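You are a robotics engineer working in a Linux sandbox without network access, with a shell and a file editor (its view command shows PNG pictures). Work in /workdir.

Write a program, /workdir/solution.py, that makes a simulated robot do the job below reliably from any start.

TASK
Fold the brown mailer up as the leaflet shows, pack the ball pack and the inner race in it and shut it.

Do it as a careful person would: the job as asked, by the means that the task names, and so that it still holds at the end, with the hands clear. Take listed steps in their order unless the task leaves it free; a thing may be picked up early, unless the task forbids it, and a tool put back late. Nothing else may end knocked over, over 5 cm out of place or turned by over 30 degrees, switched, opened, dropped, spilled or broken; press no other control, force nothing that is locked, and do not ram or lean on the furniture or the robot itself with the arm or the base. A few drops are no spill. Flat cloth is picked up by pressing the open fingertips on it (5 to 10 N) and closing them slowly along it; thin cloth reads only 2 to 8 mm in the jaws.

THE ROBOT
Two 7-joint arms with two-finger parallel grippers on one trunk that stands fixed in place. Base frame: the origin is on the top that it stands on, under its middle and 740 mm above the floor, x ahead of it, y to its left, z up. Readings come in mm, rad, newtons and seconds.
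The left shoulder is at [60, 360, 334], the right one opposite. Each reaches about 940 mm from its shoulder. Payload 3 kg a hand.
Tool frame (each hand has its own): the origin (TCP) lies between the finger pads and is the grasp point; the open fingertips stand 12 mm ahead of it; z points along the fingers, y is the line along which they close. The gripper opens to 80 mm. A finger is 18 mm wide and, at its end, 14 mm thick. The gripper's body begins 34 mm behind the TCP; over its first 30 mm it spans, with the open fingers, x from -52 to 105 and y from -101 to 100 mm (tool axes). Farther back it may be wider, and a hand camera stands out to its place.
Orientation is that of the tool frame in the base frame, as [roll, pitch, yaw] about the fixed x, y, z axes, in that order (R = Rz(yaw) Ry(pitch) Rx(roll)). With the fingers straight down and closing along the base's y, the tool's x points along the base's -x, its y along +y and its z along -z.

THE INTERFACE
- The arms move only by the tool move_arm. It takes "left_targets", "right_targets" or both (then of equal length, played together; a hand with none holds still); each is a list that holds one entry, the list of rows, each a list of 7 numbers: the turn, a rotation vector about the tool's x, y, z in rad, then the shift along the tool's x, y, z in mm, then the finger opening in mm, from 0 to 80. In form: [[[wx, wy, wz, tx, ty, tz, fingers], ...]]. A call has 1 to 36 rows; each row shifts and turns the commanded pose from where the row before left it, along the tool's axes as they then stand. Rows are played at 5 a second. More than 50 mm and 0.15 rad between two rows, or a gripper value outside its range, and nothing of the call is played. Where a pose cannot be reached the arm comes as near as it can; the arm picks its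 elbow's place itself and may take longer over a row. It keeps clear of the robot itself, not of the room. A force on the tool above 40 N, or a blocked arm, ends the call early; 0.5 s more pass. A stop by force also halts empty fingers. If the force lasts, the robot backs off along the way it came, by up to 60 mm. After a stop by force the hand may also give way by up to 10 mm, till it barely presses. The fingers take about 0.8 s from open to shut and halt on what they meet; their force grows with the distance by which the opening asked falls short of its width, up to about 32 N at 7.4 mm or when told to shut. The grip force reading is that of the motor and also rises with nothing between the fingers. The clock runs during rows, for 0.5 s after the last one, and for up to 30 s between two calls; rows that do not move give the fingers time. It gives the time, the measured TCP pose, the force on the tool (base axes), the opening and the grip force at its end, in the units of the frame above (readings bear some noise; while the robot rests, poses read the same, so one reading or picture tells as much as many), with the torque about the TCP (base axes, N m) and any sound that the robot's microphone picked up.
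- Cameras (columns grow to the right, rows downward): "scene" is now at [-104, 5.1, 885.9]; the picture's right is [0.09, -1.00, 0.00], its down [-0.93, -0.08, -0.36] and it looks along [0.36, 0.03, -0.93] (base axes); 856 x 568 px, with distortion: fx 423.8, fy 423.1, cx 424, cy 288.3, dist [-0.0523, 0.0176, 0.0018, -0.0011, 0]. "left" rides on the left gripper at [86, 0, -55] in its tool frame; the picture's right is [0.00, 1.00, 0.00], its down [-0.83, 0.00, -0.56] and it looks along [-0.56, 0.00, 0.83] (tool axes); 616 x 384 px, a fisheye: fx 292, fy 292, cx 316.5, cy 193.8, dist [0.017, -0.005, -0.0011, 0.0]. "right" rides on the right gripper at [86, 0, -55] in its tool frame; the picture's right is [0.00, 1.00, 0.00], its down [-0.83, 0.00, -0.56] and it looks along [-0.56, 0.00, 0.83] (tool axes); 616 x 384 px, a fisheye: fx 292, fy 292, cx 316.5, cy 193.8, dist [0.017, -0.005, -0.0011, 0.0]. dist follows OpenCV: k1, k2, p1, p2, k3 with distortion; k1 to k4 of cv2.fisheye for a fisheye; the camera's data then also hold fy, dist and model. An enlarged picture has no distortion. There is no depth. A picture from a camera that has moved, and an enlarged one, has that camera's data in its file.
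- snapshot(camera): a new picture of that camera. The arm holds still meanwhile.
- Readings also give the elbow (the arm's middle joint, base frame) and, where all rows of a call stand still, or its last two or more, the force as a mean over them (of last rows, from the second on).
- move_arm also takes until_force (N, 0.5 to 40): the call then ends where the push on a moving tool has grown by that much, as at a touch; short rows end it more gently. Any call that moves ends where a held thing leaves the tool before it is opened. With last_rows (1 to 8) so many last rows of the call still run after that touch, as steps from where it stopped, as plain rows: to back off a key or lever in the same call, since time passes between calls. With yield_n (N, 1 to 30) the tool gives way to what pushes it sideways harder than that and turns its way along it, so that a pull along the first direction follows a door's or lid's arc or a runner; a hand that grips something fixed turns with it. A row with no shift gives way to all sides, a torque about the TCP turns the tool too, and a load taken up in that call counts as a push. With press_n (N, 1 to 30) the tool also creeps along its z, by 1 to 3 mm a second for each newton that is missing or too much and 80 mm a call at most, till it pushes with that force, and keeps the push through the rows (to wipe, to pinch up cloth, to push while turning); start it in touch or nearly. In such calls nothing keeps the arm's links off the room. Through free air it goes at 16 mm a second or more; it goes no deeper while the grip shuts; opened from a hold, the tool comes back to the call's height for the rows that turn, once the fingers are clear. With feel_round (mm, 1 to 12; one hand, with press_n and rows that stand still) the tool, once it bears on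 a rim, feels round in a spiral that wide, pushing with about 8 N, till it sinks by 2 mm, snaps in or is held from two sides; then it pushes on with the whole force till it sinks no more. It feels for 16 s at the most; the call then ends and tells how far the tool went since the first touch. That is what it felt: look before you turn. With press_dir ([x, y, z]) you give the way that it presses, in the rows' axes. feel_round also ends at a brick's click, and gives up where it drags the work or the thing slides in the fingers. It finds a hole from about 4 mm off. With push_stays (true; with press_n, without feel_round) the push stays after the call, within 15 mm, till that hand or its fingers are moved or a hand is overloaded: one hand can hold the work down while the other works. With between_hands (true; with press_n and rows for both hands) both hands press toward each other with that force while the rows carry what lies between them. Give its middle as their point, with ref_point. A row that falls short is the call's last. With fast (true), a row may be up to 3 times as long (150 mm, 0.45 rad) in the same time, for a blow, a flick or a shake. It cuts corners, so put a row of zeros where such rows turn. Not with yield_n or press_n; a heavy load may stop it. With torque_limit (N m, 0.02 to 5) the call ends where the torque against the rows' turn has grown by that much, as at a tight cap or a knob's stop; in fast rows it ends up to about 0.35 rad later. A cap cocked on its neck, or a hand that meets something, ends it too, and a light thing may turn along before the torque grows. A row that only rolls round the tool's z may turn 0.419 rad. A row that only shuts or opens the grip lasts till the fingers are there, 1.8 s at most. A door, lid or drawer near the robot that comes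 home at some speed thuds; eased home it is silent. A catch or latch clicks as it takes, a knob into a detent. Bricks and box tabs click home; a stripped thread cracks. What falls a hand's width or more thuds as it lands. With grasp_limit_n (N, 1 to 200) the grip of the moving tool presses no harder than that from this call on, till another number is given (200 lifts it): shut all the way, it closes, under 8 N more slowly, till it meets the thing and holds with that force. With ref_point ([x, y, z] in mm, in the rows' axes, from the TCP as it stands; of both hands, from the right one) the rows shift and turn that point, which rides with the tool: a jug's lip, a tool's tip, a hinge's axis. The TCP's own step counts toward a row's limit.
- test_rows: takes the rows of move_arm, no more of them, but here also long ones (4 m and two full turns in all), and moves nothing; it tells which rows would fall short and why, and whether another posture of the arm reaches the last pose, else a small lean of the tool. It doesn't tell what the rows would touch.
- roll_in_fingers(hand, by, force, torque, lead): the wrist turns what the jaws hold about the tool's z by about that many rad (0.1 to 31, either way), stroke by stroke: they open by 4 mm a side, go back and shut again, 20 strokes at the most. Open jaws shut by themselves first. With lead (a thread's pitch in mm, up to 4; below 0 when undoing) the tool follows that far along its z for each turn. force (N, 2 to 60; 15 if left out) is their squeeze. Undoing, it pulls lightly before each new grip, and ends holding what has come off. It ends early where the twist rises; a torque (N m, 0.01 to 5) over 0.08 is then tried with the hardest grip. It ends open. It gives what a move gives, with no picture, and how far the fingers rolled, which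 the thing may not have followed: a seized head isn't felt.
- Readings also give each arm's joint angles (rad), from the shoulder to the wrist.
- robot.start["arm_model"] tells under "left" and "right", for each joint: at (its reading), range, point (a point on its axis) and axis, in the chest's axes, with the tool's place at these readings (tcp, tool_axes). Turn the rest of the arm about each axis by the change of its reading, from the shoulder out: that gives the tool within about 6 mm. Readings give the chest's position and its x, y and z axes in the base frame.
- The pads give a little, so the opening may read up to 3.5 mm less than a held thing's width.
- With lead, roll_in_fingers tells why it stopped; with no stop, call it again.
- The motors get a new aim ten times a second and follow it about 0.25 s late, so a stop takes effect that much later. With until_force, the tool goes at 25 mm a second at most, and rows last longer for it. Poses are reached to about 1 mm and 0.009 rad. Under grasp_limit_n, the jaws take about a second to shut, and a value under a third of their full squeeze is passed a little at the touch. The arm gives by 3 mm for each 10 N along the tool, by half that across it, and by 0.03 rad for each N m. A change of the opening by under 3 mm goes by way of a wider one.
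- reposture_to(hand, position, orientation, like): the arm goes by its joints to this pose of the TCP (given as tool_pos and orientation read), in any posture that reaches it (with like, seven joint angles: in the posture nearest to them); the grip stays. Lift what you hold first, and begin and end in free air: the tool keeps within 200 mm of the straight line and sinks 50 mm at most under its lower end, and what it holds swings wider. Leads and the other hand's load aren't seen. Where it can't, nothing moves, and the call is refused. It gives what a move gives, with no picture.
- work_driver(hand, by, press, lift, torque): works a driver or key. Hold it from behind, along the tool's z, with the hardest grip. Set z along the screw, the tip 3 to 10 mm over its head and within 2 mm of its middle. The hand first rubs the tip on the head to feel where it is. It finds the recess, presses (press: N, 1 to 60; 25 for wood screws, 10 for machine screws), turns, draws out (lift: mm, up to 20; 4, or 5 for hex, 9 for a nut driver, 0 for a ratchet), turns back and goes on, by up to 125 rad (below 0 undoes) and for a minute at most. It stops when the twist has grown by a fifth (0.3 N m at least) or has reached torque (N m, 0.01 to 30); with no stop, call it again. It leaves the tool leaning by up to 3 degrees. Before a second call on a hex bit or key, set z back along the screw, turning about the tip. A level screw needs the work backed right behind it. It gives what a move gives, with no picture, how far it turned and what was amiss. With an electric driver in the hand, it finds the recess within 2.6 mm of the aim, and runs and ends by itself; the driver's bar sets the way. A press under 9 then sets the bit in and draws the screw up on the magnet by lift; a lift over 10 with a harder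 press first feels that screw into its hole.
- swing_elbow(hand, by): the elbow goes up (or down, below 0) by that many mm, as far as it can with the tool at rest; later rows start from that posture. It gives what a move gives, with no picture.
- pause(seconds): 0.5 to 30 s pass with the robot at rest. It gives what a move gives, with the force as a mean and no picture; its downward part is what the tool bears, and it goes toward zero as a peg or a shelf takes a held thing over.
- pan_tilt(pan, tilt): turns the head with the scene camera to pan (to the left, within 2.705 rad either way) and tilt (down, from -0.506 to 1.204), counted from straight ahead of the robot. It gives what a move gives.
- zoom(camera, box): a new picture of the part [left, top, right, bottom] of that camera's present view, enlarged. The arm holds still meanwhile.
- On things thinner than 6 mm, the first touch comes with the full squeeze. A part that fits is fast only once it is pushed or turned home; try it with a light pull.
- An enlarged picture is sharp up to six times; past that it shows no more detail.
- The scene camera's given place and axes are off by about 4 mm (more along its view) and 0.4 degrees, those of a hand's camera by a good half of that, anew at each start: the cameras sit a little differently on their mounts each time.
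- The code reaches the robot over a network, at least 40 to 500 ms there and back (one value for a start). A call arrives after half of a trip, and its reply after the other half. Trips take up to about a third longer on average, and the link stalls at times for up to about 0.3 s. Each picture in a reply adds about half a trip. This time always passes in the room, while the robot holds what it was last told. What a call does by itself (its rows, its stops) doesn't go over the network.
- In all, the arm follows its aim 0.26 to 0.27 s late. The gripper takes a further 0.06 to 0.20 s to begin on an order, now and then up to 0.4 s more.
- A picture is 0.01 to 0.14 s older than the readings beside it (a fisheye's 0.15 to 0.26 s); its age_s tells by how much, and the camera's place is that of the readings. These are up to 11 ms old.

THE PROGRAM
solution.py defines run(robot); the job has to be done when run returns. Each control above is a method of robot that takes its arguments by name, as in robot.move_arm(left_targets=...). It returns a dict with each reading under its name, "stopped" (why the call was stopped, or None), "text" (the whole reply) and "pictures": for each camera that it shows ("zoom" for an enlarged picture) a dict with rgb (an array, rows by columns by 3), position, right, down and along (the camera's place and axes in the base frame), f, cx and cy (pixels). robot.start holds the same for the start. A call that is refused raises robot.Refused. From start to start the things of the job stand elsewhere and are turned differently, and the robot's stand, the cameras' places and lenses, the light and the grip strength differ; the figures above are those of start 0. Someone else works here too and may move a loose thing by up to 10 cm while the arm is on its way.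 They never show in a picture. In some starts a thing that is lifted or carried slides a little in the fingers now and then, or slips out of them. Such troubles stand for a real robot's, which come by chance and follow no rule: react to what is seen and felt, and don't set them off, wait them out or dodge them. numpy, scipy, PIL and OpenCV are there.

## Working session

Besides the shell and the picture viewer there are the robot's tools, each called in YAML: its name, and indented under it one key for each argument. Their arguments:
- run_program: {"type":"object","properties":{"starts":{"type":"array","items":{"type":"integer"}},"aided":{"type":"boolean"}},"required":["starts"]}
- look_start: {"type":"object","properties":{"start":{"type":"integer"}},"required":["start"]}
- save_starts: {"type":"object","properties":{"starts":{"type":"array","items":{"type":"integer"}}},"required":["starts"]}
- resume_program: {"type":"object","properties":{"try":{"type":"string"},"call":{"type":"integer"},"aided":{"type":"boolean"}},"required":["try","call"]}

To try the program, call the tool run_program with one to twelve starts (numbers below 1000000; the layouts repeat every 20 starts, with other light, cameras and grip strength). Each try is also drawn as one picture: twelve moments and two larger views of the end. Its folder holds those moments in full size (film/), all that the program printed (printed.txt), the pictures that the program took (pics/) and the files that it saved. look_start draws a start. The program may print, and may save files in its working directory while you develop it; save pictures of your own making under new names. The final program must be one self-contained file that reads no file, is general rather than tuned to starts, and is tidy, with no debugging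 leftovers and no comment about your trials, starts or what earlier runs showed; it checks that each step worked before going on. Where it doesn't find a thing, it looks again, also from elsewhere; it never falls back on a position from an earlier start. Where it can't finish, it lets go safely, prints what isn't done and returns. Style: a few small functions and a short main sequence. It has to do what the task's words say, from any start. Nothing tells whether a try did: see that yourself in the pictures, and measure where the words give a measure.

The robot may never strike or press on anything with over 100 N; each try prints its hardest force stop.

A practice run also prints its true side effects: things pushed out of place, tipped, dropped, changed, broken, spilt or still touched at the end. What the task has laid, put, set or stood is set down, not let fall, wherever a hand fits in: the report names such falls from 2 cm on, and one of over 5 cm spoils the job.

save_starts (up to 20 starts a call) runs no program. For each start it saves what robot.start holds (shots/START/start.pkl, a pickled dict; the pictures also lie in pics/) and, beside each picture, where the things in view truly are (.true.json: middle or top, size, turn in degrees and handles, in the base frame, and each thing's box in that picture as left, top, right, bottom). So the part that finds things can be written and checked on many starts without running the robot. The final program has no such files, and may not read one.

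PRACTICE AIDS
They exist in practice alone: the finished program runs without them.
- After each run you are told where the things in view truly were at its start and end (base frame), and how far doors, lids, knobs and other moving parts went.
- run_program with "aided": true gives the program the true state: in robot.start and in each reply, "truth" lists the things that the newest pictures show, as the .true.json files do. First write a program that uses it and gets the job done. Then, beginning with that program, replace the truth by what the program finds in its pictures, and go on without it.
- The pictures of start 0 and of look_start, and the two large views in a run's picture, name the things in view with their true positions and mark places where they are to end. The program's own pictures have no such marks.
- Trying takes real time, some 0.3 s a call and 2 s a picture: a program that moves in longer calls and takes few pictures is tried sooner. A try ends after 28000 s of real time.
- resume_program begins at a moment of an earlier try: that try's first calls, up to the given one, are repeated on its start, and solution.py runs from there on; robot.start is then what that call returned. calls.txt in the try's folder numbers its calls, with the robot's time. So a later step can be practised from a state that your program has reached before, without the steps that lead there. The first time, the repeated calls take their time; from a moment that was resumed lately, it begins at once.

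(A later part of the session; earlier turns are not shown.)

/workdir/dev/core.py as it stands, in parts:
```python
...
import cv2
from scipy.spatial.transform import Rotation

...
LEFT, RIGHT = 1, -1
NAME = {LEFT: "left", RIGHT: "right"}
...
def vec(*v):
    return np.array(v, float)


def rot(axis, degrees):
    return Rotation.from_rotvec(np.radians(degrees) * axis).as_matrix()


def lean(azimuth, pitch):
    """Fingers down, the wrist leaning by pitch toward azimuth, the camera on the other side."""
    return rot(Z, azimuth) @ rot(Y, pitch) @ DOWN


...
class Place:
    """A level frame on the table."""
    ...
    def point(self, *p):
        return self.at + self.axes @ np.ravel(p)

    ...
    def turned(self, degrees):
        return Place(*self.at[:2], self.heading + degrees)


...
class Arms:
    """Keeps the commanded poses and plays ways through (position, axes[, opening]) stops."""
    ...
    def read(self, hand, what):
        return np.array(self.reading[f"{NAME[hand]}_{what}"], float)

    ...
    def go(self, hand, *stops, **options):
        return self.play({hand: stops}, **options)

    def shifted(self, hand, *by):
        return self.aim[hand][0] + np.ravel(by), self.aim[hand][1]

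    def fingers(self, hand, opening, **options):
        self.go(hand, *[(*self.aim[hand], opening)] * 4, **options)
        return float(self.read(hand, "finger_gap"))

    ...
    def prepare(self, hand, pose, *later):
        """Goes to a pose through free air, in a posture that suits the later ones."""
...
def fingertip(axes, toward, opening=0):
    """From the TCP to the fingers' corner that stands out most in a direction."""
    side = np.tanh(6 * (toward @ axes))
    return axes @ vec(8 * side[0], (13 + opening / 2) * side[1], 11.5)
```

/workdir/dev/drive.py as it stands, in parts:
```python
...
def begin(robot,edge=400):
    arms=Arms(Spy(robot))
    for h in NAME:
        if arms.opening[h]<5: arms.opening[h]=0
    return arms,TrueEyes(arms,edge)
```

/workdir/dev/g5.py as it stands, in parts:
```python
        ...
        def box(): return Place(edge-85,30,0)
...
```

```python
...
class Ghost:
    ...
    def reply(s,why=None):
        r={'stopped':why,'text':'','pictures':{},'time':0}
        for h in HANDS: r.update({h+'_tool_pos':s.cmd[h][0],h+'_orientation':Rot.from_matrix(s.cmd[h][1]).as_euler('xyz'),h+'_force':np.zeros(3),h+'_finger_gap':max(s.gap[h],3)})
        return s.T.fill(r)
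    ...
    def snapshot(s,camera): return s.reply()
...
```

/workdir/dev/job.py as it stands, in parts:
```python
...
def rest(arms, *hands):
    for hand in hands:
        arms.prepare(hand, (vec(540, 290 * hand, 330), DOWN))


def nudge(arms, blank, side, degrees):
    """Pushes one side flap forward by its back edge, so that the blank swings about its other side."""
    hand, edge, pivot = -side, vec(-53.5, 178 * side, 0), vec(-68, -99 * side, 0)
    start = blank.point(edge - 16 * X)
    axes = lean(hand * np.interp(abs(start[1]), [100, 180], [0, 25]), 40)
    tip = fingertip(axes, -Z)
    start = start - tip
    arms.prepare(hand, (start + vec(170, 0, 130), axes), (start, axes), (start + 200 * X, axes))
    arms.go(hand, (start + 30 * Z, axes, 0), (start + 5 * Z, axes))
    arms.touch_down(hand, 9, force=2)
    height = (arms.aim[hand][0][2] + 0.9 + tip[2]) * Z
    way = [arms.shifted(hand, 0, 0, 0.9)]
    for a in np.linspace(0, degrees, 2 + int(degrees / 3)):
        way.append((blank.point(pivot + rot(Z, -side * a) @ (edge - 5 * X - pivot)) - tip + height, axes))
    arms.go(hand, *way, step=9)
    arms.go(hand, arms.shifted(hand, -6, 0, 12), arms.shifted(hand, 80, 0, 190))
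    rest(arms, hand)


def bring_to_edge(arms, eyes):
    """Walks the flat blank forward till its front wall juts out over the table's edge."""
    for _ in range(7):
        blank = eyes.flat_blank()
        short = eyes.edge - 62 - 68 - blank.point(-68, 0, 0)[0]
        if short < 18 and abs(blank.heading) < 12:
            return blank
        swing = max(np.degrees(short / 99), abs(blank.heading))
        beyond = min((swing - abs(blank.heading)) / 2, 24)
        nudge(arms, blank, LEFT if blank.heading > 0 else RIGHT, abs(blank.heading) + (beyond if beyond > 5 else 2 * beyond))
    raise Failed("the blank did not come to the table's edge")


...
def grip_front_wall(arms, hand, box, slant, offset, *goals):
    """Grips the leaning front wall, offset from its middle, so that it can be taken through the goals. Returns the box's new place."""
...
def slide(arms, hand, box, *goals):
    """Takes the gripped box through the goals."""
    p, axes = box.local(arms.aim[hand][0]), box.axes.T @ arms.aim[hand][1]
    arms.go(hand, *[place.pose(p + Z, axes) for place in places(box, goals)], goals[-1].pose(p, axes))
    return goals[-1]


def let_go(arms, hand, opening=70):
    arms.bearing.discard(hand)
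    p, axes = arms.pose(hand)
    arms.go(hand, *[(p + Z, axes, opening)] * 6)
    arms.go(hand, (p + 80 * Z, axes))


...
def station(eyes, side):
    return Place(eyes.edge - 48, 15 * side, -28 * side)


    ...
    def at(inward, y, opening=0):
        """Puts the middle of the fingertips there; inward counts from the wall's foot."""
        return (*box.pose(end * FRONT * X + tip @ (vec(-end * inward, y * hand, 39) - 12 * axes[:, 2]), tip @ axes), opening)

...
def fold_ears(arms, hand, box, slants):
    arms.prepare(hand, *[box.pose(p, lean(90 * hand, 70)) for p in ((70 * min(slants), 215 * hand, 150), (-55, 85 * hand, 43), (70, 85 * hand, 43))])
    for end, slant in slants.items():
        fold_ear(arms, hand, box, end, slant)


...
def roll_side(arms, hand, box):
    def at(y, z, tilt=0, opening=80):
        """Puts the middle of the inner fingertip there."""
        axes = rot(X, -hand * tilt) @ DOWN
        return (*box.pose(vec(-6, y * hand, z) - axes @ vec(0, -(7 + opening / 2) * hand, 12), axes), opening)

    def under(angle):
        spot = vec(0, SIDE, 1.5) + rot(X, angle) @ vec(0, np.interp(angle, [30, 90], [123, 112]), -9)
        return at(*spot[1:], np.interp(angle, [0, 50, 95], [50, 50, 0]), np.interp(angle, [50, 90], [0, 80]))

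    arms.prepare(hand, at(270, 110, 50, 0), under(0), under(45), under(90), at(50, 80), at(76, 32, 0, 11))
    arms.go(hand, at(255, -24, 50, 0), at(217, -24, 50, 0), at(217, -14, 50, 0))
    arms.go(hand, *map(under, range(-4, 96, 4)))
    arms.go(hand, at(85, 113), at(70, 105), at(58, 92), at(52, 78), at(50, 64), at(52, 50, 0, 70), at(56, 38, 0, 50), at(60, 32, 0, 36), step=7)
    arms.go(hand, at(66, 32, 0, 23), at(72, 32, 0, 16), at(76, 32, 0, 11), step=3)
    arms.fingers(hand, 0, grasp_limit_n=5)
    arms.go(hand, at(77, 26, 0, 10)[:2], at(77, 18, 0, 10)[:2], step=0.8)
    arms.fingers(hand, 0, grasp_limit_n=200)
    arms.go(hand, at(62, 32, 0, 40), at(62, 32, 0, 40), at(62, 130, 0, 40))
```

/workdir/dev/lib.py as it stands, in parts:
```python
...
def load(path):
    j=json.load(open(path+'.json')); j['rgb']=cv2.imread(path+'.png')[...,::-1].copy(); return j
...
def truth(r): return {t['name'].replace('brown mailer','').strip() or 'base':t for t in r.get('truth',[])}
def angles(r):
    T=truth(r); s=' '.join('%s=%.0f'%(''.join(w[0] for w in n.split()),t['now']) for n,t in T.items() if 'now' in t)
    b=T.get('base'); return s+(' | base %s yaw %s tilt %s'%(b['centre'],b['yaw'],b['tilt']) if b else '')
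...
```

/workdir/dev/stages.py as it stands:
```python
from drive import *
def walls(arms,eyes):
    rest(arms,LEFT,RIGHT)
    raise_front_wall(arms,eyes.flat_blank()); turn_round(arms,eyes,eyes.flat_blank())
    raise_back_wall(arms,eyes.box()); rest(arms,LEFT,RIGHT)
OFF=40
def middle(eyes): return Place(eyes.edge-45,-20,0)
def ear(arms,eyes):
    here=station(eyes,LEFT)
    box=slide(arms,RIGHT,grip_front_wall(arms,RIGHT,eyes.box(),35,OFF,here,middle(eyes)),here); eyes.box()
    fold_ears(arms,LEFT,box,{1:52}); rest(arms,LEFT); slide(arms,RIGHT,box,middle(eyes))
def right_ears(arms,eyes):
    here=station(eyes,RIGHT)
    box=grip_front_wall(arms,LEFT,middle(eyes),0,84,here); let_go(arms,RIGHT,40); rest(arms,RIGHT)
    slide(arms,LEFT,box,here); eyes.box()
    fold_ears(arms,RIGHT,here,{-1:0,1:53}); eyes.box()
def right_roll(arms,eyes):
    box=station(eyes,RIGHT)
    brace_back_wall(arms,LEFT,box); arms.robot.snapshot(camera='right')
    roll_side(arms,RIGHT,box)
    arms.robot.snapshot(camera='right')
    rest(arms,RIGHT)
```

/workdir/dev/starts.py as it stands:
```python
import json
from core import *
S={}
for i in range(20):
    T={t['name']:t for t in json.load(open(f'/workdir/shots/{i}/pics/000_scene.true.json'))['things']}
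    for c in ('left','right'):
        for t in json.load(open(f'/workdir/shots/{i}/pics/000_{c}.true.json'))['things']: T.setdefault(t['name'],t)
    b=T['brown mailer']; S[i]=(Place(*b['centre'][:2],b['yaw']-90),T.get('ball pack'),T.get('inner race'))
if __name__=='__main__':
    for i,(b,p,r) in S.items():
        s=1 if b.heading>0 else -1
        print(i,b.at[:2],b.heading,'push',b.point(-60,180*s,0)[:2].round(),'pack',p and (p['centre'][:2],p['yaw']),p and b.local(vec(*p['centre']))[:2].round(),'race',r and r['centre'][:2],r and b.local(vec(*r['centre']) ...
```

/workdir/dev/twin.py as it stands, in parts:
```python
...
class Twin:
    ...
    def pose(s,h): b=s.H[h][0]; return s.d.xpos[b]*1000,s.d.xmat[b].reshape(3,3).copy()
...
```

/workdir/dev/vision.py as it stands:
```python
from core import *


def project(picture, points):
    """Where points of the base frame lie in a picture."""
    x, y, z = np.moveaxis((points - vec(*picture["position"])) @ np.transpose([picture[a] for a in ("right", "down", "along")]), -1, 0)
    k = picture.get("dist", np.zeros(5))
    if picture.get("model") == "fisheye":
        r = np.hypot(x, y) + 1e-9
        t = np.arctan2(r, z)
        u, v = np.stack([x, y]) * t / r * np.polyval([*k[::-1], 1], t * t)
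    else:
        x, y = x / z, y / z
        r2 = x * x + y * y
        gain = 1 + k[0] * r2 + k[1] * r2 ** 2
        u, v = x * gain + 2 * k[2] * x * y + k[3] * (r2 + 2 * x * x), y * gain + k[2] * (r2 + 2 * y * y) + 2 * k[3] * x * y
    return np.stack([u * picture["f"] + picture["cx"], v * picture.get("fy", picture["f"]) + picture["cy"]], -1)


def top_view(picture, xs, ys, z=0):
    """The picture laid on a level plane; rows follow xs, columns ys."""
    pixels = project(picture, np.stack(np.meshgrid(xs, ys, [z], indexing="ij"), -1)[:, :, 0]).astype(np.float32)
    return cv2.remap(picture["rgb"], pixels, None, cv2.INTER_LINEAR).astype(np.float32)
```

View /workdir/pics/m.png

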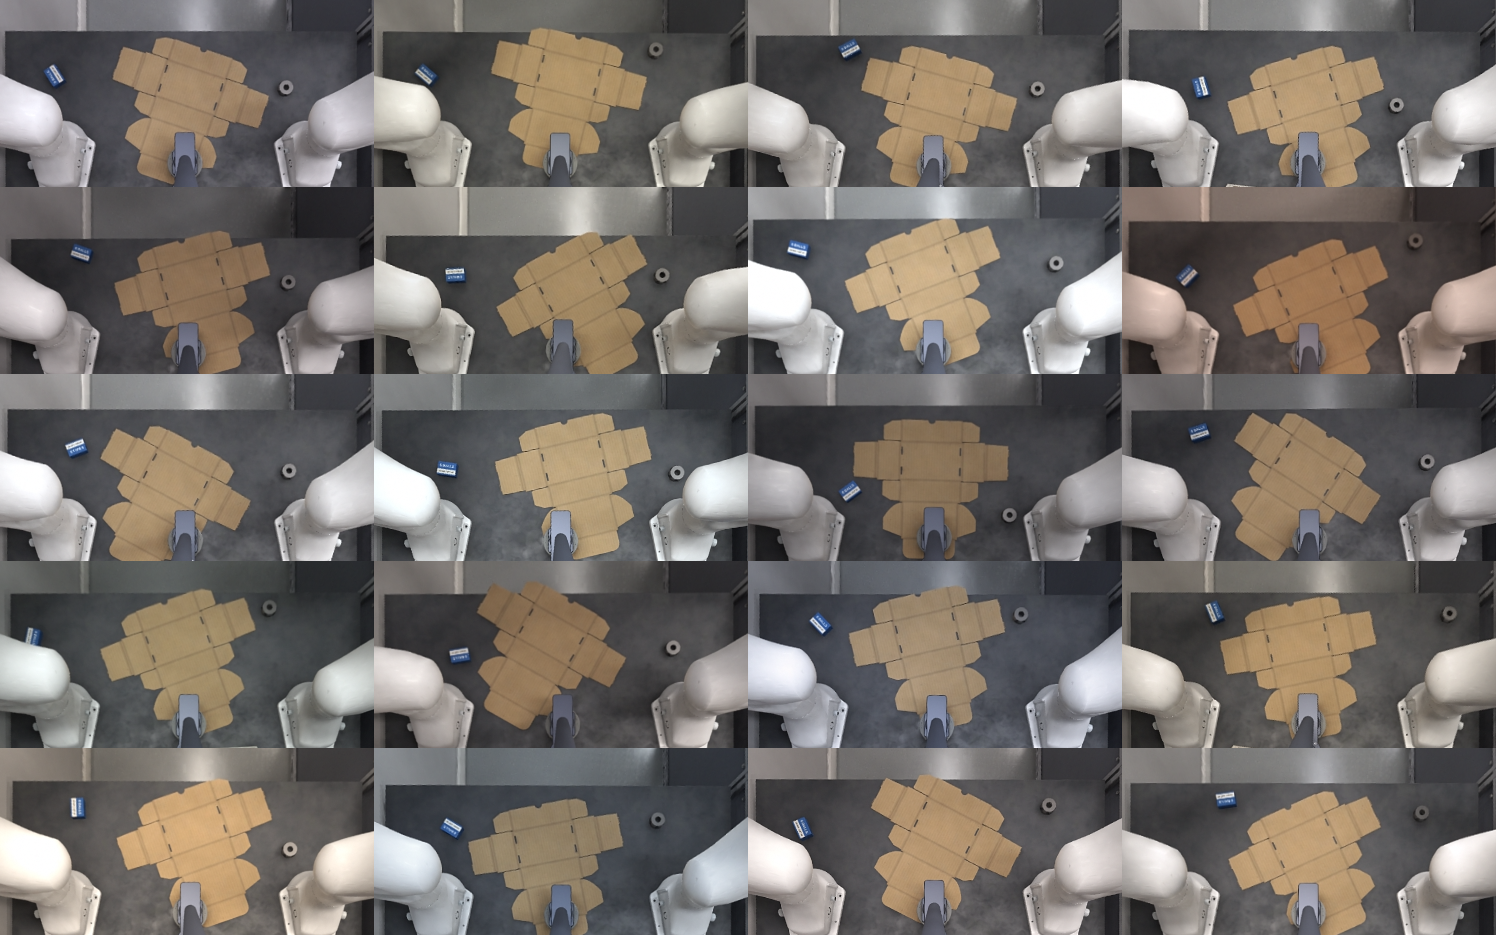

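```bash
cd /workdir/dev; cat >> vision.py <<'EOF'


def mirrored(half):
    return half + [(x, -y) for x, y in half[::-1]]


def card_panels():
    """name: (parent, the way it juts out, its crease's distance that way, outline). x points from the front wall to the lid."""
    panels = {"base": (None, X, 0, mirrored([(-56.5, 93), (56.5, 93)])),
              "front": ("base", -X, 56.5, mirrored([(-56.5, 90), (-122.5, 90)])),
              "back": ("base", X, 56.5, mirrored([(56.5, 90), (121.5, 90)])),
              "lid": ("back", X, 121.5, mirrored([(121.5, 82.5), (232, 82.5)])),
              "tuck": ("lid", X, 232, mirrored([(232, 77.5), (270, 77.5), (285, 71), (291, 56)]))}
    ear = [(60, 89.5), (60, 143), (104, 143), (119, 118), (120, 89.5)]
    sides = {"front ear": ("front", 89.5, [(-x, y) for x, y in ear]), "back ear": ("back", 89.5, ear),
             "outer": ("base", 93, [(-58.5, 93), (-58.5, 158), (58.5, 158), (58.5, 93)]),
             "top": ("outer", 158, [(-56, 158), (-56, 165), (56, 165), (56, 158)]),
             "inner": ("top", 165, [(-54, 165), (-51.5, 230), (51.5, 230), (54, 165)]),
             "wing": ("lid", 82.5, [(125, 82.5), (127, 97), (134, 112), (149, 128), (171, 138), (206, 138), (226, 88)])}
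    for side in NAME:
        for name, (parent, crease, outline) in sides.items():
            panels[name, side] = (parent if parent in panels else (parent, side), side * Y, crease, [(x, side * y) for x, y in outline])
    return panels


PANELS = card_panels()


def card_outlines(box, folds):
    """The panels' corners in the base frame; folds gives the creases' angles."""
    frames, outlines = {None: (box.at + 1.5 * Z, box.axes)}, []
    for name, (parent, way, crease, outline) in PANELS.items():
        origin, axes = frames[parent]
        turn = axes @ rot(vec(way[1], -way[0], 0), folds[name]) if name in folds else axes
        frames[name] = origin + (axes - turn) @ way * crease, turn
        outlines.append(frames[name][0] + outline @ turn[:, :2].T)
    return outlines


def balanced(picture):
    """The picture's colours, with the grey table as 1, 1, 1."""
    table = top_view(picture, np.arange(60, 380, 8), np.arange(-330, 330, 8)).reshape(-1, 3)
    table = table[table.min(1) > 8]
    table = table[table.sum(1) < np.percentile(table.sum(1), 35)]
    return picture["rgb"].astype(np.float32) / np.median(table, 0)


def cardness(picture):
    """1 where the picture is brown, -1 where it is not."""
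    red, _, blue = np.moveaxis(cv2.GaussianBlur(balanced(picture), (0, 0), 0.7), 2, 0)
    return np.clip(((red - blue) / (red + blue + 0.2) - 0.12) / 0.06, -1, 1)


def silhouette(picture, box, folds):
    shape = np.zeros(picture["rgb"].shape[:2], np.uint8)
    for outline in card_outlines(box, folds):
        way = np.linspace(outline, np.roll(outline, -1, 0), 3, endpoint=False, axis=1).reshape(-1, 3)
        cv2.fillPoly(shape, [np.round(16 * project(picture, way)).astype(np.int32)], 255, cv2.LINE_AA, 4)
    return shape


def fit_card(picture, box, folds, free=(), reach=8):
    """The place, and the angles of the free creases, that cover the brown best. Also how much of the two agrees."""
    brown = cardness(picture)

    def state(v):
        return Place(box.at[0] + v[0], box.at[1] + v[1], box.heading + v[2] / 2), {**folds, **{n: folds[n] + a for n, a in zip(free, v[3:])}}

    def cost(v):
        return -cv2.multiply(brown, silhouette(picture, *state(v)), dtype=cv2.CV_32F).sum() / 255

    best = np.zeros(3 + len(free))
    for size in reach, 2:
        simplex = best + np.vstack([0 * best, size * np.eye(len(best))])
        best = minimize(cost, best, method="Nelder-Mead", options={"initial_simplex": simplex, "xatol": 0.15, "fatol": 5}).x
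    inside = silhouette(picture, *state(best)) > 127
    return *state(best), (brown[inside] > 0).mean()


def find_blank(picture):
    """Looks for the flat blank all over the table."""
    xs, ys = np.arange(-200, 700, 6), np.arange(-600, 600, 6)
    brown = top_view({**picture, "rgb": cardness(picture)}, xs, ys)
    found = []
    for heading in range(0, 360, 6):
        shape = np.zeros((105, 105), np.float32)
        for outline in card_outlines(Place(312, 312, heading), {}):
            cv2.fillPoly(shape, [np.round(outline[:, 1::-1] / 6).astype(np.int32)], 1)
        _, score, _, (column, row) = cv2.minMaxLoc(cv2.filter2D(brown, -1, shape))
        found.append((score, xs[row], ys[column], heading))
    return Place(*max(found)[1:])


def find_edge(picture):
    """The x of the table's front edge: where the dark top gives way to the lighter floor."""
    xs, ys = np.arange(350, 460), np.arange(-330, 330, 4)
    light = np.log(top_view(picture, xs, ys).mean(2) + 5)
    clear = top_view({**picture, "rgb": cardness(picture)}, xs, ys)[:-1] < 0
    step = np.diff(cv2.GaussianBlur(light, (0, 0), 1.5), axis=0) * clear
    return xs[np.argmax(np.clip(step, -0.08, 0.08).sum(1))] + 0.5
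EOF
sed -i 's/^from scipy.spatial.transform import Rotation/from scipy.optimize import minimize\nfrom scipy.spatial.transform import Rotation/' core.py
cat > v2.py <<'EOF'
from vision import *
from starts import S
import pickle,time
for i in range(20):
    s=pickle.load(open(f'/workdir/shots/{i}/start.pkl','rb')); p=s['pictures']['scene']
    t=time.time(); b=find_blank(p); b,_,q=fit_card(p,b,{}); e=find_edge(p); T=S[i][0].turned(180)
    print(i,(b.at-T.at)[:2].round(1),round((b.heading-T.heading+180)%360-180,1),'q%.2f'%q,'edge',e,'corrected %.0f'%(e-(b.at-T.at)[0]),'%.1fs'%(time.time()-t))
EOF
python3 v2.py
```

```text
0 [8.  7.9] 0.3 q0.89 edge 407.5 corrected 399 1.9s
1 [7.1 3. ] 0.1 q0.88 edge 404.5 corrected 397 1.6s
2 [-1.7  3.8] 0.4 q0.85 edge 395.5 corrected 397 1.3s
3 [8.3 2.9] 0.4 q0.86 edge 408.5 corrected 400 1.6s
4 [-0.2 -3.5] 0.5 q0.88 edge 408.5 corrected 409 2.0s
5 [ 6.9 -8.2] 0.2 q0.91 edge 355.5 corrected 349 1.9s
6 [6.2 7.2] 0.1 q0.90 edge 406.5 corrected 400 1.7s
7 [-2.4  1.1] -0.3 q0.88 edge 397.5 corrected 400 1.4s
8 [-4.1  5. ] -0.3 q0.90 edge 394.5 corrected 399 1.5s
9 [-3.4  2.5] 0.4 q0.91 edge 394.5 corrected 398 1.6s
10 [6.4 3.5] 0.5 q0.87 edge 406.5 corrected 400 1.7s
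11 [-2.1 -0.2] -0.1 q0.92 edge 395.5 corrected 398 1.2s
12 [ 6.  -3.2] -0.0 q0.89 edge 405.5 corrected 400 1.0s
13 [ 5.6 -2.4] 0.6 q0.96 edge 404.5 corrected 399 1.7s
14 [ 2.7 -5.7] -0.2 q0.90 edge 401.5 corrected 399 1.1s
15 [8.9 0.4] 0.5 q0.87 edge 406.5 corrected 398 1.3s
16 [ 3.2 -9.9] 0.3 q0.92 edge 402.5 corrected 399 1.5s
17 [-4.5 -2. ] 0.0 q0.85 edge 388.5 corrected 393 1.7s
18 [8.7 3.8] -0.1 q0.91 edge 406.5 corrected 398 1.9s
19 [-1.1  2.1] 0.6 q0.88 edge 395.5 corrected 397 1.8s
```

```bash
cd /workdir/dev; python3 - <<'EOF'
s=open('job.py').read()
a=s.index('def nudge'); b=s.index('def bring_to_edge')
s=s[:a]+'''def nudge(arms, blank, side, degrees):
    """Pushes one side flap forward by its back edge, so that the blank swings about its other side."""
    hand, edge, pivot = -side, vec(-53.5, 178 * side, 0), vec(-68, -99 * side, 0)
    start = blank.point(edge - 18 * X)
    axes = lean(hand * np.interp(abs(start[1]), [100, 180], [0, 25]), 40)
    tip = fingertip(axes, -Z) - 2.1 * Z
    start = start - tip
    arms.prepare(hand, (start + vec(170, 0, 130), axes), (start, axes), (start + 200 * X, axes))
    arms.go(hand, (start + 30 * Z, axes, 0), (start + 3 * Z, axes), (start + 3 * Z, axes))
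    sag = (arms.aim[hand][0] - arms.pose(hand)[0]) * Z
    way = [blank.point(pivot + rot(Z, -side * a) @ (edge - 5 * X - pivot)) - tip for a in np.linspace(0, degrees, 2 + int(degrees / 3))]
    arms.go(hand, (start + sag + Z, axes), *[(p + sag, axes) for p in (start, *way)], step=9, jolts=5)
    arms.go(hand, arms.shifted(hand, -6, 0, 12), arms.shifted(hand, 80, 0, 190))
    rest(arms, hand)


'''+s[b:]
s=s.replace("abs(blank.heading) < 12","abs(blank.heading) < 9")
a=s.index('    arms.fingers(hand, 0, grasp_limit_n=5)')
s=s[:a]+'''    for z in 24, 21, 18, 15:
        arms.go(hand, at(76.5, z, 0, 11), step=1)
    arms.fingers(hand, 0)
    arms.fingers(hand, 24)
    arms.go(hand, at(62, 32, 0, 40), at(62, 32, 0, 40), at(62, 130, 0, 40))
'''
open('job.py','w').write(s)
s=open('stages.py').read()
s+='''def left_side(arms,eyes):
    let_go(arms,LEFT,40); rest(arms,LEFT)
    here=station(eyes,LEFT)
    slide(arms,RIGHT,grip_front_wall(arms,RIGHT,eyes.box(),0,66,here),here); eyes.box()
    fold_ears(arms,LEFT,here,{-1:0}); arms.go(LEFT,arms.shifted(LEFT,0,0,90))
    roll_side(arms,LEFT,here); arms.robot.snapshot(camera='left'); rest(arms,LEFT)
def angle(arms,name): return lib.truth(arms.robot.snapshot(camera='scene')).get(name,{}).get('now',-1)
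'''
open('stages.py','w').write(s)
EOF
python3 -c "
from job import *
print(fingertip(lean(0,40),-Z), fingertip(lean(20,40),-Z))"
sed -i "s/h+'_force':np.zeros(3),/h+'_force':np.zeros(3),h+'_wrist_torque':np.zeros(3),/" ghost.py; cat g5.py; grep -n "_force'" twin.py
cat > ../solution.py <<'EOF'
import sys; sys.path.insert(0,'/workdir/dev')
from stages import *
def run(robot):
    arms,eyes=begin(robot)
    try:
        rest(arms,LEFT,RIGHT); bring_to_edge(arms,eyes)
        walls(arms,eyes); ear(arms,eyes); right_ears(arms,eyes)
        arms.robot.chunk=12
        right_roll(arms,eyes)
        if angle(arms,'right inner wall')>80 and angle(arms,'back wall')>75: left_side(arms,eyes)
    except Failed as e: print('FAILED',e)
    eyes.box()
EOF
```

```text
[ -1.26917554   0.         -13.9472191 ] [ -1.19263489  -0.4340836  -13.9472191 ]
from stages import *
from ghost import Ghost
for edge in (388,400,411):
    print('edge',edge)
    class E:
        def box(): return Place(edge-85,30,0)
        def flat_blank(): return Place(edge-70,10,(edge-400)*0.8)
    E.edge=edge
    G=Ghost(); arms=Arms(G)
    walls(arms,E); ear(arms,E); right_ears(arms,E); right_roll(arms,E)
144:            p,R=s.pose(h); r.update({h+'_tool_pos':p,h+'_orientation':Rot.from_matrix(R).as_euler('xyz'),h+'_force':s.F[h].copy(),h+'_finger_gap':d.qpos[s.H[h][1]+7]*2000,h+'_joint angles':[.2,0,.1,2.1,0,1,.3]})
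```

```bash
cd /workdir/dev; cat > g5.py <<'EOF'
from stages import *
from ghost import Ghost
edge=400
class E:
    at=Place(edge-85,30,0)
    def box(): return E.at
    def flat_blank(): return Place(edge-70,10,3)
E.edge=edge
G=Ghost(); arms=Arms(G)
walls(arms,E); ear(arms,E); right_ears(arms,E); right_roll(arms,E); E.at=station(E,RIGHT); left_side(arms,E)
EOF
time python3 g5.py
```

```text
  [arm] grip_front:92 {'astray': 77} {}
  [arm] let_go:112 {'l twist': 12} {'l': [-0.6, 0.1, 1.6, 2.8, 0.7, 0.2, -0.7]}
  [arm] rest:8 {'astray': 71} {}
real	0m15.825s
user	0m15.015s
sys	0m0.786s
```

run_program:
  starts: [0,3,6]
  aided: true

```text
start 0: the program ran to its end; ended at 290 s after 118 calls; force stops 1, the hardest at 40 N; side effects: parcel front is still touched; parcel left front ear is still touched; picture: runs/043_start0/film.png
truly, at the start (base frame, mm): brown mailer middle [230.0, -18.0, 2.0], turned 71.0 degrees; ball pack middle [259.0, 381.0, 10.0], turned 33.0 degrees; brown mailer inside top [226.0, -16.0, 3.0], turned 71.0 degrees; inner race middle [225.0, -296.0, 10.0], turned 119.0 degrees; brown mailer front wall middle [314.0, -46.0, 2.0], turned to 0.0 degrees (shut 90.0, open 0.0); brown mailer right front ear middle [350.0, 63.0, 2.0], turned to -0.0 degrees (shut 90.0, open 0.0); brown mailer left front ear middle [276.0, -155.0, 2.0], turned to -0.0 degrees (shut 90.0, open 0.0); brown mailer right inner wall middle [293.0, 169.0, 2.0], turned to 0.0 degrees (shut 90.0, open 0.0); brown mailer right wall top middle [282.0, 136.0, 2.0], turned to 0.0 degrees (shut 90.0, open 0.0)
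truly, at the end (base frame, mm): brown mailer middle [353.0, -14.0, 2.0], turned -61.0 degrees; ball pack middle [259.0, 381.0, 10.0], turned 33.0 degrees; brown mailer inside top [357.0, -13.0, 3.0], turned -61.0 degrees; inner race middle [225.0, -296.0, 10.0], turned 119.0 degrees; brown mailer left front ear middle [249.0, 59.0, 33.0], turned to -1.5 degrees (shut 90.0, open 0.0); brown mailer left outer wall middle [293.0, 96.0, 2.0], turned to 0.7 degrees (shut 90.0, open 0.0); brown mailer front wall middle [305.0, -41.0, 34.0], turned to 91.5 degrees (shut 90.0, open 0.0); brown mailer left back ear middle [366.0, 100.0, 40.0], turned to 80.1 degrees (shut 90.0, open 0.0); brown mailer left inner wall middle [258.0, 158.0, 3.0], turned to 0.1 degrees (shut 90.0, open 0.0); brown mailer right inner wall middle [385.0, -72.0, 54.0], turned to 75.7 degrees (shut 90.0, open 0.0); brown mailer back wall middle [426.0, 25.0, 22.0], turned to 38.1 degrees (shut 90.0, open 0.0); brown mailer right front ear middle [370.0, -108.0, 32.0], turned to 89.4 degrees (shut 90.0, open 0.0); brown mailer right outer wall middle [399.0, -98.0, 34.0], turned to 86.7 degrees (shut 90.0, open 0.0); brown mailer right wall top middle [399.0, -97.0, 69.0], turned to 50.6 degrees (shut 90.0, open 0.0); brown mailer left lid wing middle [435.0, 151.0, 76.0], turned to 0.0 degrees (shut 90.0, open 0.0); brown mailer right back ear middle [455.0, -62.0, 40.0], turned to 88.6 degrees (shut 90.0, open 0.0)
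truly, parts that move: brown mailer front wall turns from 90 (shut) to 0 (open) degrees: 0 at the start, 0 to 109.1 on the way, 91.5 at the end; brown mailer right front ear turns from 90 (shut) to 0 (open) degrees: -0 at the start, -0 to 159.4 on the way, 89.4 at the end; brown mailer left front ear turns from 90 (shut) to 0 (open) degrees: -0 at the start, -4.8 to 0.9 on the way, -1.5 at the end; brown mailer right inner wall turns from 90 (shut) to 0 (open) degrees: 0 at the start, 0 to 114.8 on the way, 75.7 at the end; brown mailer right wall top turns from 90 (shut) to 0 (open) degrees: 0 at the start, -0.1 to 69.5 on the way, 50.6 at the end; brown mailer left outer wall turns from 90 (shut) to 0 (open) degrees: -0 at the start, -0 to 0.8 on the way, 0.7 at the end; brown mailer left wall top turns from 90 (shut) to 0 (open) degrees: 0 at the start, -0.1 to 0 on the way, -0.1 at the end; brown mailer left inner wall turns from 90 (shut) to 0 (open) degrees: 0 at the start, 0 to 0.1 on the way, 0.1 at the end

start 3: the program ran to its end; ended at 231 s after 103 calls; force stops 3, the hardest at 42 N; side effects: parcel front is still touched; parcel left front ear is still touched; parcel right inner is still touched; picture: runs/043_start3/film.png
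truly, at the start (base frame, mm): brown mailer middle [206.0, 7.0, 2.0], turned 107.0 degrees; ball pack middle [224.0, 314.0, 10.0], turned 16.0 degrees; brown mailer inside top [202.0, 5.0, 3.0], turned 107.0 degrees; inner race middle [174.0, -260.0, 10.0], turned -65.0 degrees; brown mailer right front ear middle [255.0, 143.0, 2.0], turned to -0.0 degrees (shut 90.0, open 0.0); brown mailer left front ear middle [324.0, -77.0, 2.0], turned to -0.0 degrees (shut 90.0, open 0.0)
truly, at the end (base frame, mm): brown mailer middle [355.0, -13.0, 3.0], turned -60.0 degrees; ball pack middle [224.0, 314.0, 10.0], turned 16.0 degrees; brown mailer inside top [359.0, -12.0, 4.0], turned -60.0 degrees; inner race middle [174.0, -260.0, 10.0], turned -66.0 degrees; brown mailer left front ear middle [251.0, 60.0, 35.0], turned to 0.1 degrees (shut 90.0, open 0.0); brown mailer right inner wall middle [449.0, -178.0, 40.0], turned to 9.1 degrees (shut 90.0, open 0.0); brown mailer right wall top middle [434.0, -152.0, 21.0], turned to 9.9 degrees (shut 90.0, open 0.0); brown mailer left outer wall middle [293.0, 96.0, 3.0], turned to 0.4 degrees (shut 90.0, open 0.0); brown mailer front wall middle [308.0, -40.0, 36.0], turned to 92.1 degrees (shut 90.0, open 0.0); brown mailer left wall top middle [276.0, 127.0, 3.0], turned to -0.1 degrees (shut 90.0, open 0.0); brown mailer right outer wall middle [417.0, -122.0, 11.0], turned to 14.5 degrees (shut 90.0, open 0.0); brown mailer left back ear middle [365.0, 99.0, 41.0], turned to 83.4 degrees (shut 90.0, open 0.0); brown mailer left inner wall middle [258.0, 158.0, 3.0], turned to 0.1 degrees (shut 90.0, open 0.0); brown mailer right front ear middle [375.0, -108.0, 34.0], turned to 85.9 degrees (shut 90.0, open 0.0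); brown mailer right back ear middle [455.0, -62.0, 41.0], turned to 86.8 degrees (shut 90.0, open 0.0); brown mailer back wall middle [426.0, 26.0, 23.0], turned to 42.4 degrees (shut 90.0, open 0.0)
truly, parts that move: brown mailer right front ear turns from 90 (shut) to 0 (open) degrees: -0 at the start, -0 to 161.2 on the way, 85.9 at the end; brown mailer left front ear turns from 90 (shut) to 0 (open) degrees: -0 at the start, -4.8 to 1.2 on the way, 0.1 at the end; brown mailer left inner wall turns from 90 (shut) to 0 (open) degrees: 0 at the start, 0 to 0.2 on the way, 0.1 at the end; brown mailer right outer wall turns from 90 (shut) to 0 (open) degrees: -0 at the start, -0 to 14.5 on the way, 14.5 at the end; brown mailer right wall top turns from 90 (shut) to 0 (open) degrees: 0 at the start, -0.1 to 9.9 on the way, 9.9 at the end; brown mailer right inner wall turns from 90 (shut) to 0 (open) degrees: 0 at the start, 0 to 9.2 on the way, 9.1 at the end; brown mailer front wall turns from 90 (shut) to 0 (open) degrees: 0 at the start, 0 to 107.6 on the way, 92.1 at the end; brown mailer right back ear turns from 90 (shut) to 0 (open) degrees: 0 at the start, 0 to 159.9 on the way, 86.8 at the end
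FAILED stopped in row 11 (left hand): the force on the tool passed its limit at 40 N (the readings are from after the stop); the commanded pose is now the measured one

start 6: the program ran to its end; ended at 255 s after 106 calls; force stops 6, the hardest at 43 N; side effects: parcel front is still touched; parcel left front ear is still touched; parcel right side is still touched; parcel right inner is still touched; parcel left back ear is still touched; picture: runs/043_start6/film.png
truly, at the start (base frame, mm): brown mailer middle [247.0, 30.0, 2.0], turned 111.0 degrees; ball pack middle [303.0, 393.0, 10.0], turned -104.0 degrees; brown mailer inside top [243.0, 29.0, 3.0], turned 111.0 degrees; inner race middle [257.0, -361.0, 10.0], turned -69.0 degrees; brown mailer left front ear middle [370.0, -46.0, 2.0], turned to -0.0 degrees (shut 90.0, open 0.0); brown mailer right front ear middle [288.0, 169.0, 2.0], turned to -0.0 degrees (shut 90.0, open 0.0); brown mailer left inner wall middle [317.0, -154.0, 2.0], turned to 0.0 degrees (shut 90.0, open 0.0); brown mailer left wall top middle [304.0, -121.0, 2.0], turned to 0.0 degrees (shut 90.0, open 0.0)
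truly, at the end (base frame, mm): brown mailer middle [358.0, -16.0, 2.0], turned -61.0 degrees; ball pack middle [303.0, 393.0, 10.0], turned -104.0 degrees; brown mailer inside top [362.0, -14.0, 3.0], turned -61.0 degrees; inner race middle [257.0, -361.0, 10.0], turned -69.0 degrees; brown mailer right inner wall middle [393.0, -79.0, 45.0], turned to 111.5 degrees (shut 90.0, open 0.0); brown mailer right outer wall middle [404.0, -98.0, 34.0], turned to 89.8 degrees (shut 90.0, open 0.0); brown mailer right wall top middle [403.0, -96.0, 70.0], turned to 35.5 degrees (shut 90.0, open 0.0); brown mailer right front ear middle [375.0, -110.0, 32.0], turned to 89.5 degrees (shut 90.0, open 0.0); brown mailer left front ear middle [254.0, 58.0, 33.0], turned to -1.1 degrees (shut 90.0, open 0.0); brown mailer left outer wall middle [298.0, 94.0, 2.0], turned to 0.4 degrees (shut 90.0, open 0.0); brown mailer front wall middle [310.0, -43.0, 34.0], turned to 91.5 degrees (shut 90.0, open 0.0); brown mailer left wall top middle [280.0, 126.0, 2.0], turned to -0.1 degrees (shut 90.0, open 0.0); brown mailer left back ear middle [354.0, 96.0, 40.0], turned to 65.7 degrees (shut 90.0, open 0.0); brown mailer back wall middle [421.0, 19.0, 31.0], turned to 63.0 degrees (shut 90.0, open 0.0); brown mailer right lid wing middle [496.0, -60.0, 113.0], turned to 16.0 degrees (shut 90.0, open 0.0); brown mailer left inner wall middle [263.0, 157.0, 2.0], turned to -0.1 degrees (shut 90.0, open 0.0)
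truly, parts that move: brown mailer left front ear turns from 90 (shut) to 0 (open) degrees: -0 at the start, -3.2 to 9 on the way, -1.1 at the end; brown mailer right front ear turns from 90 (shut) to 0 (open) degrees: -0 at the start, -0 to 160.3 on the way, 89.5 at the end; brown mailer left inner wall turns from 90 (shut) to 0 (open) degrees: 0 at the start, -0.1 to 0 on the way, -0.1 at the end; brown mailer left wall top turns from 90 (shut) to 0 (open) degrees: 0 at the start, -0.1 to 0 on the way, -0.1 at the end; brown mailer right outer wall turns from 90 (shut) to 0 (open) degrees: -0 at the start, -0 to 90 on the way, 89.8 at the end; brown mailer right wall top turns from 90 (shut) to 0 (open) degrees: 0 at the start, -0.4 to 64.7 on the way, 35.5 at the end; brown mailer front wall turns from 90 (shut) to 0 (open) degrees: 0 at the start, 0 to 108.5 on the way, 91.5 at the end; brown mailer right inner wall turns from 90 (shut) to 0 (open) degrees: 0 at the start, 0 to 112.4 on the way, 111.5 at the end
FAILED stopped in row 12 (right hand): the force on the tool passed its limit at 42 N (the readings are from after the stop); the commanded pose is now the measured one
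```

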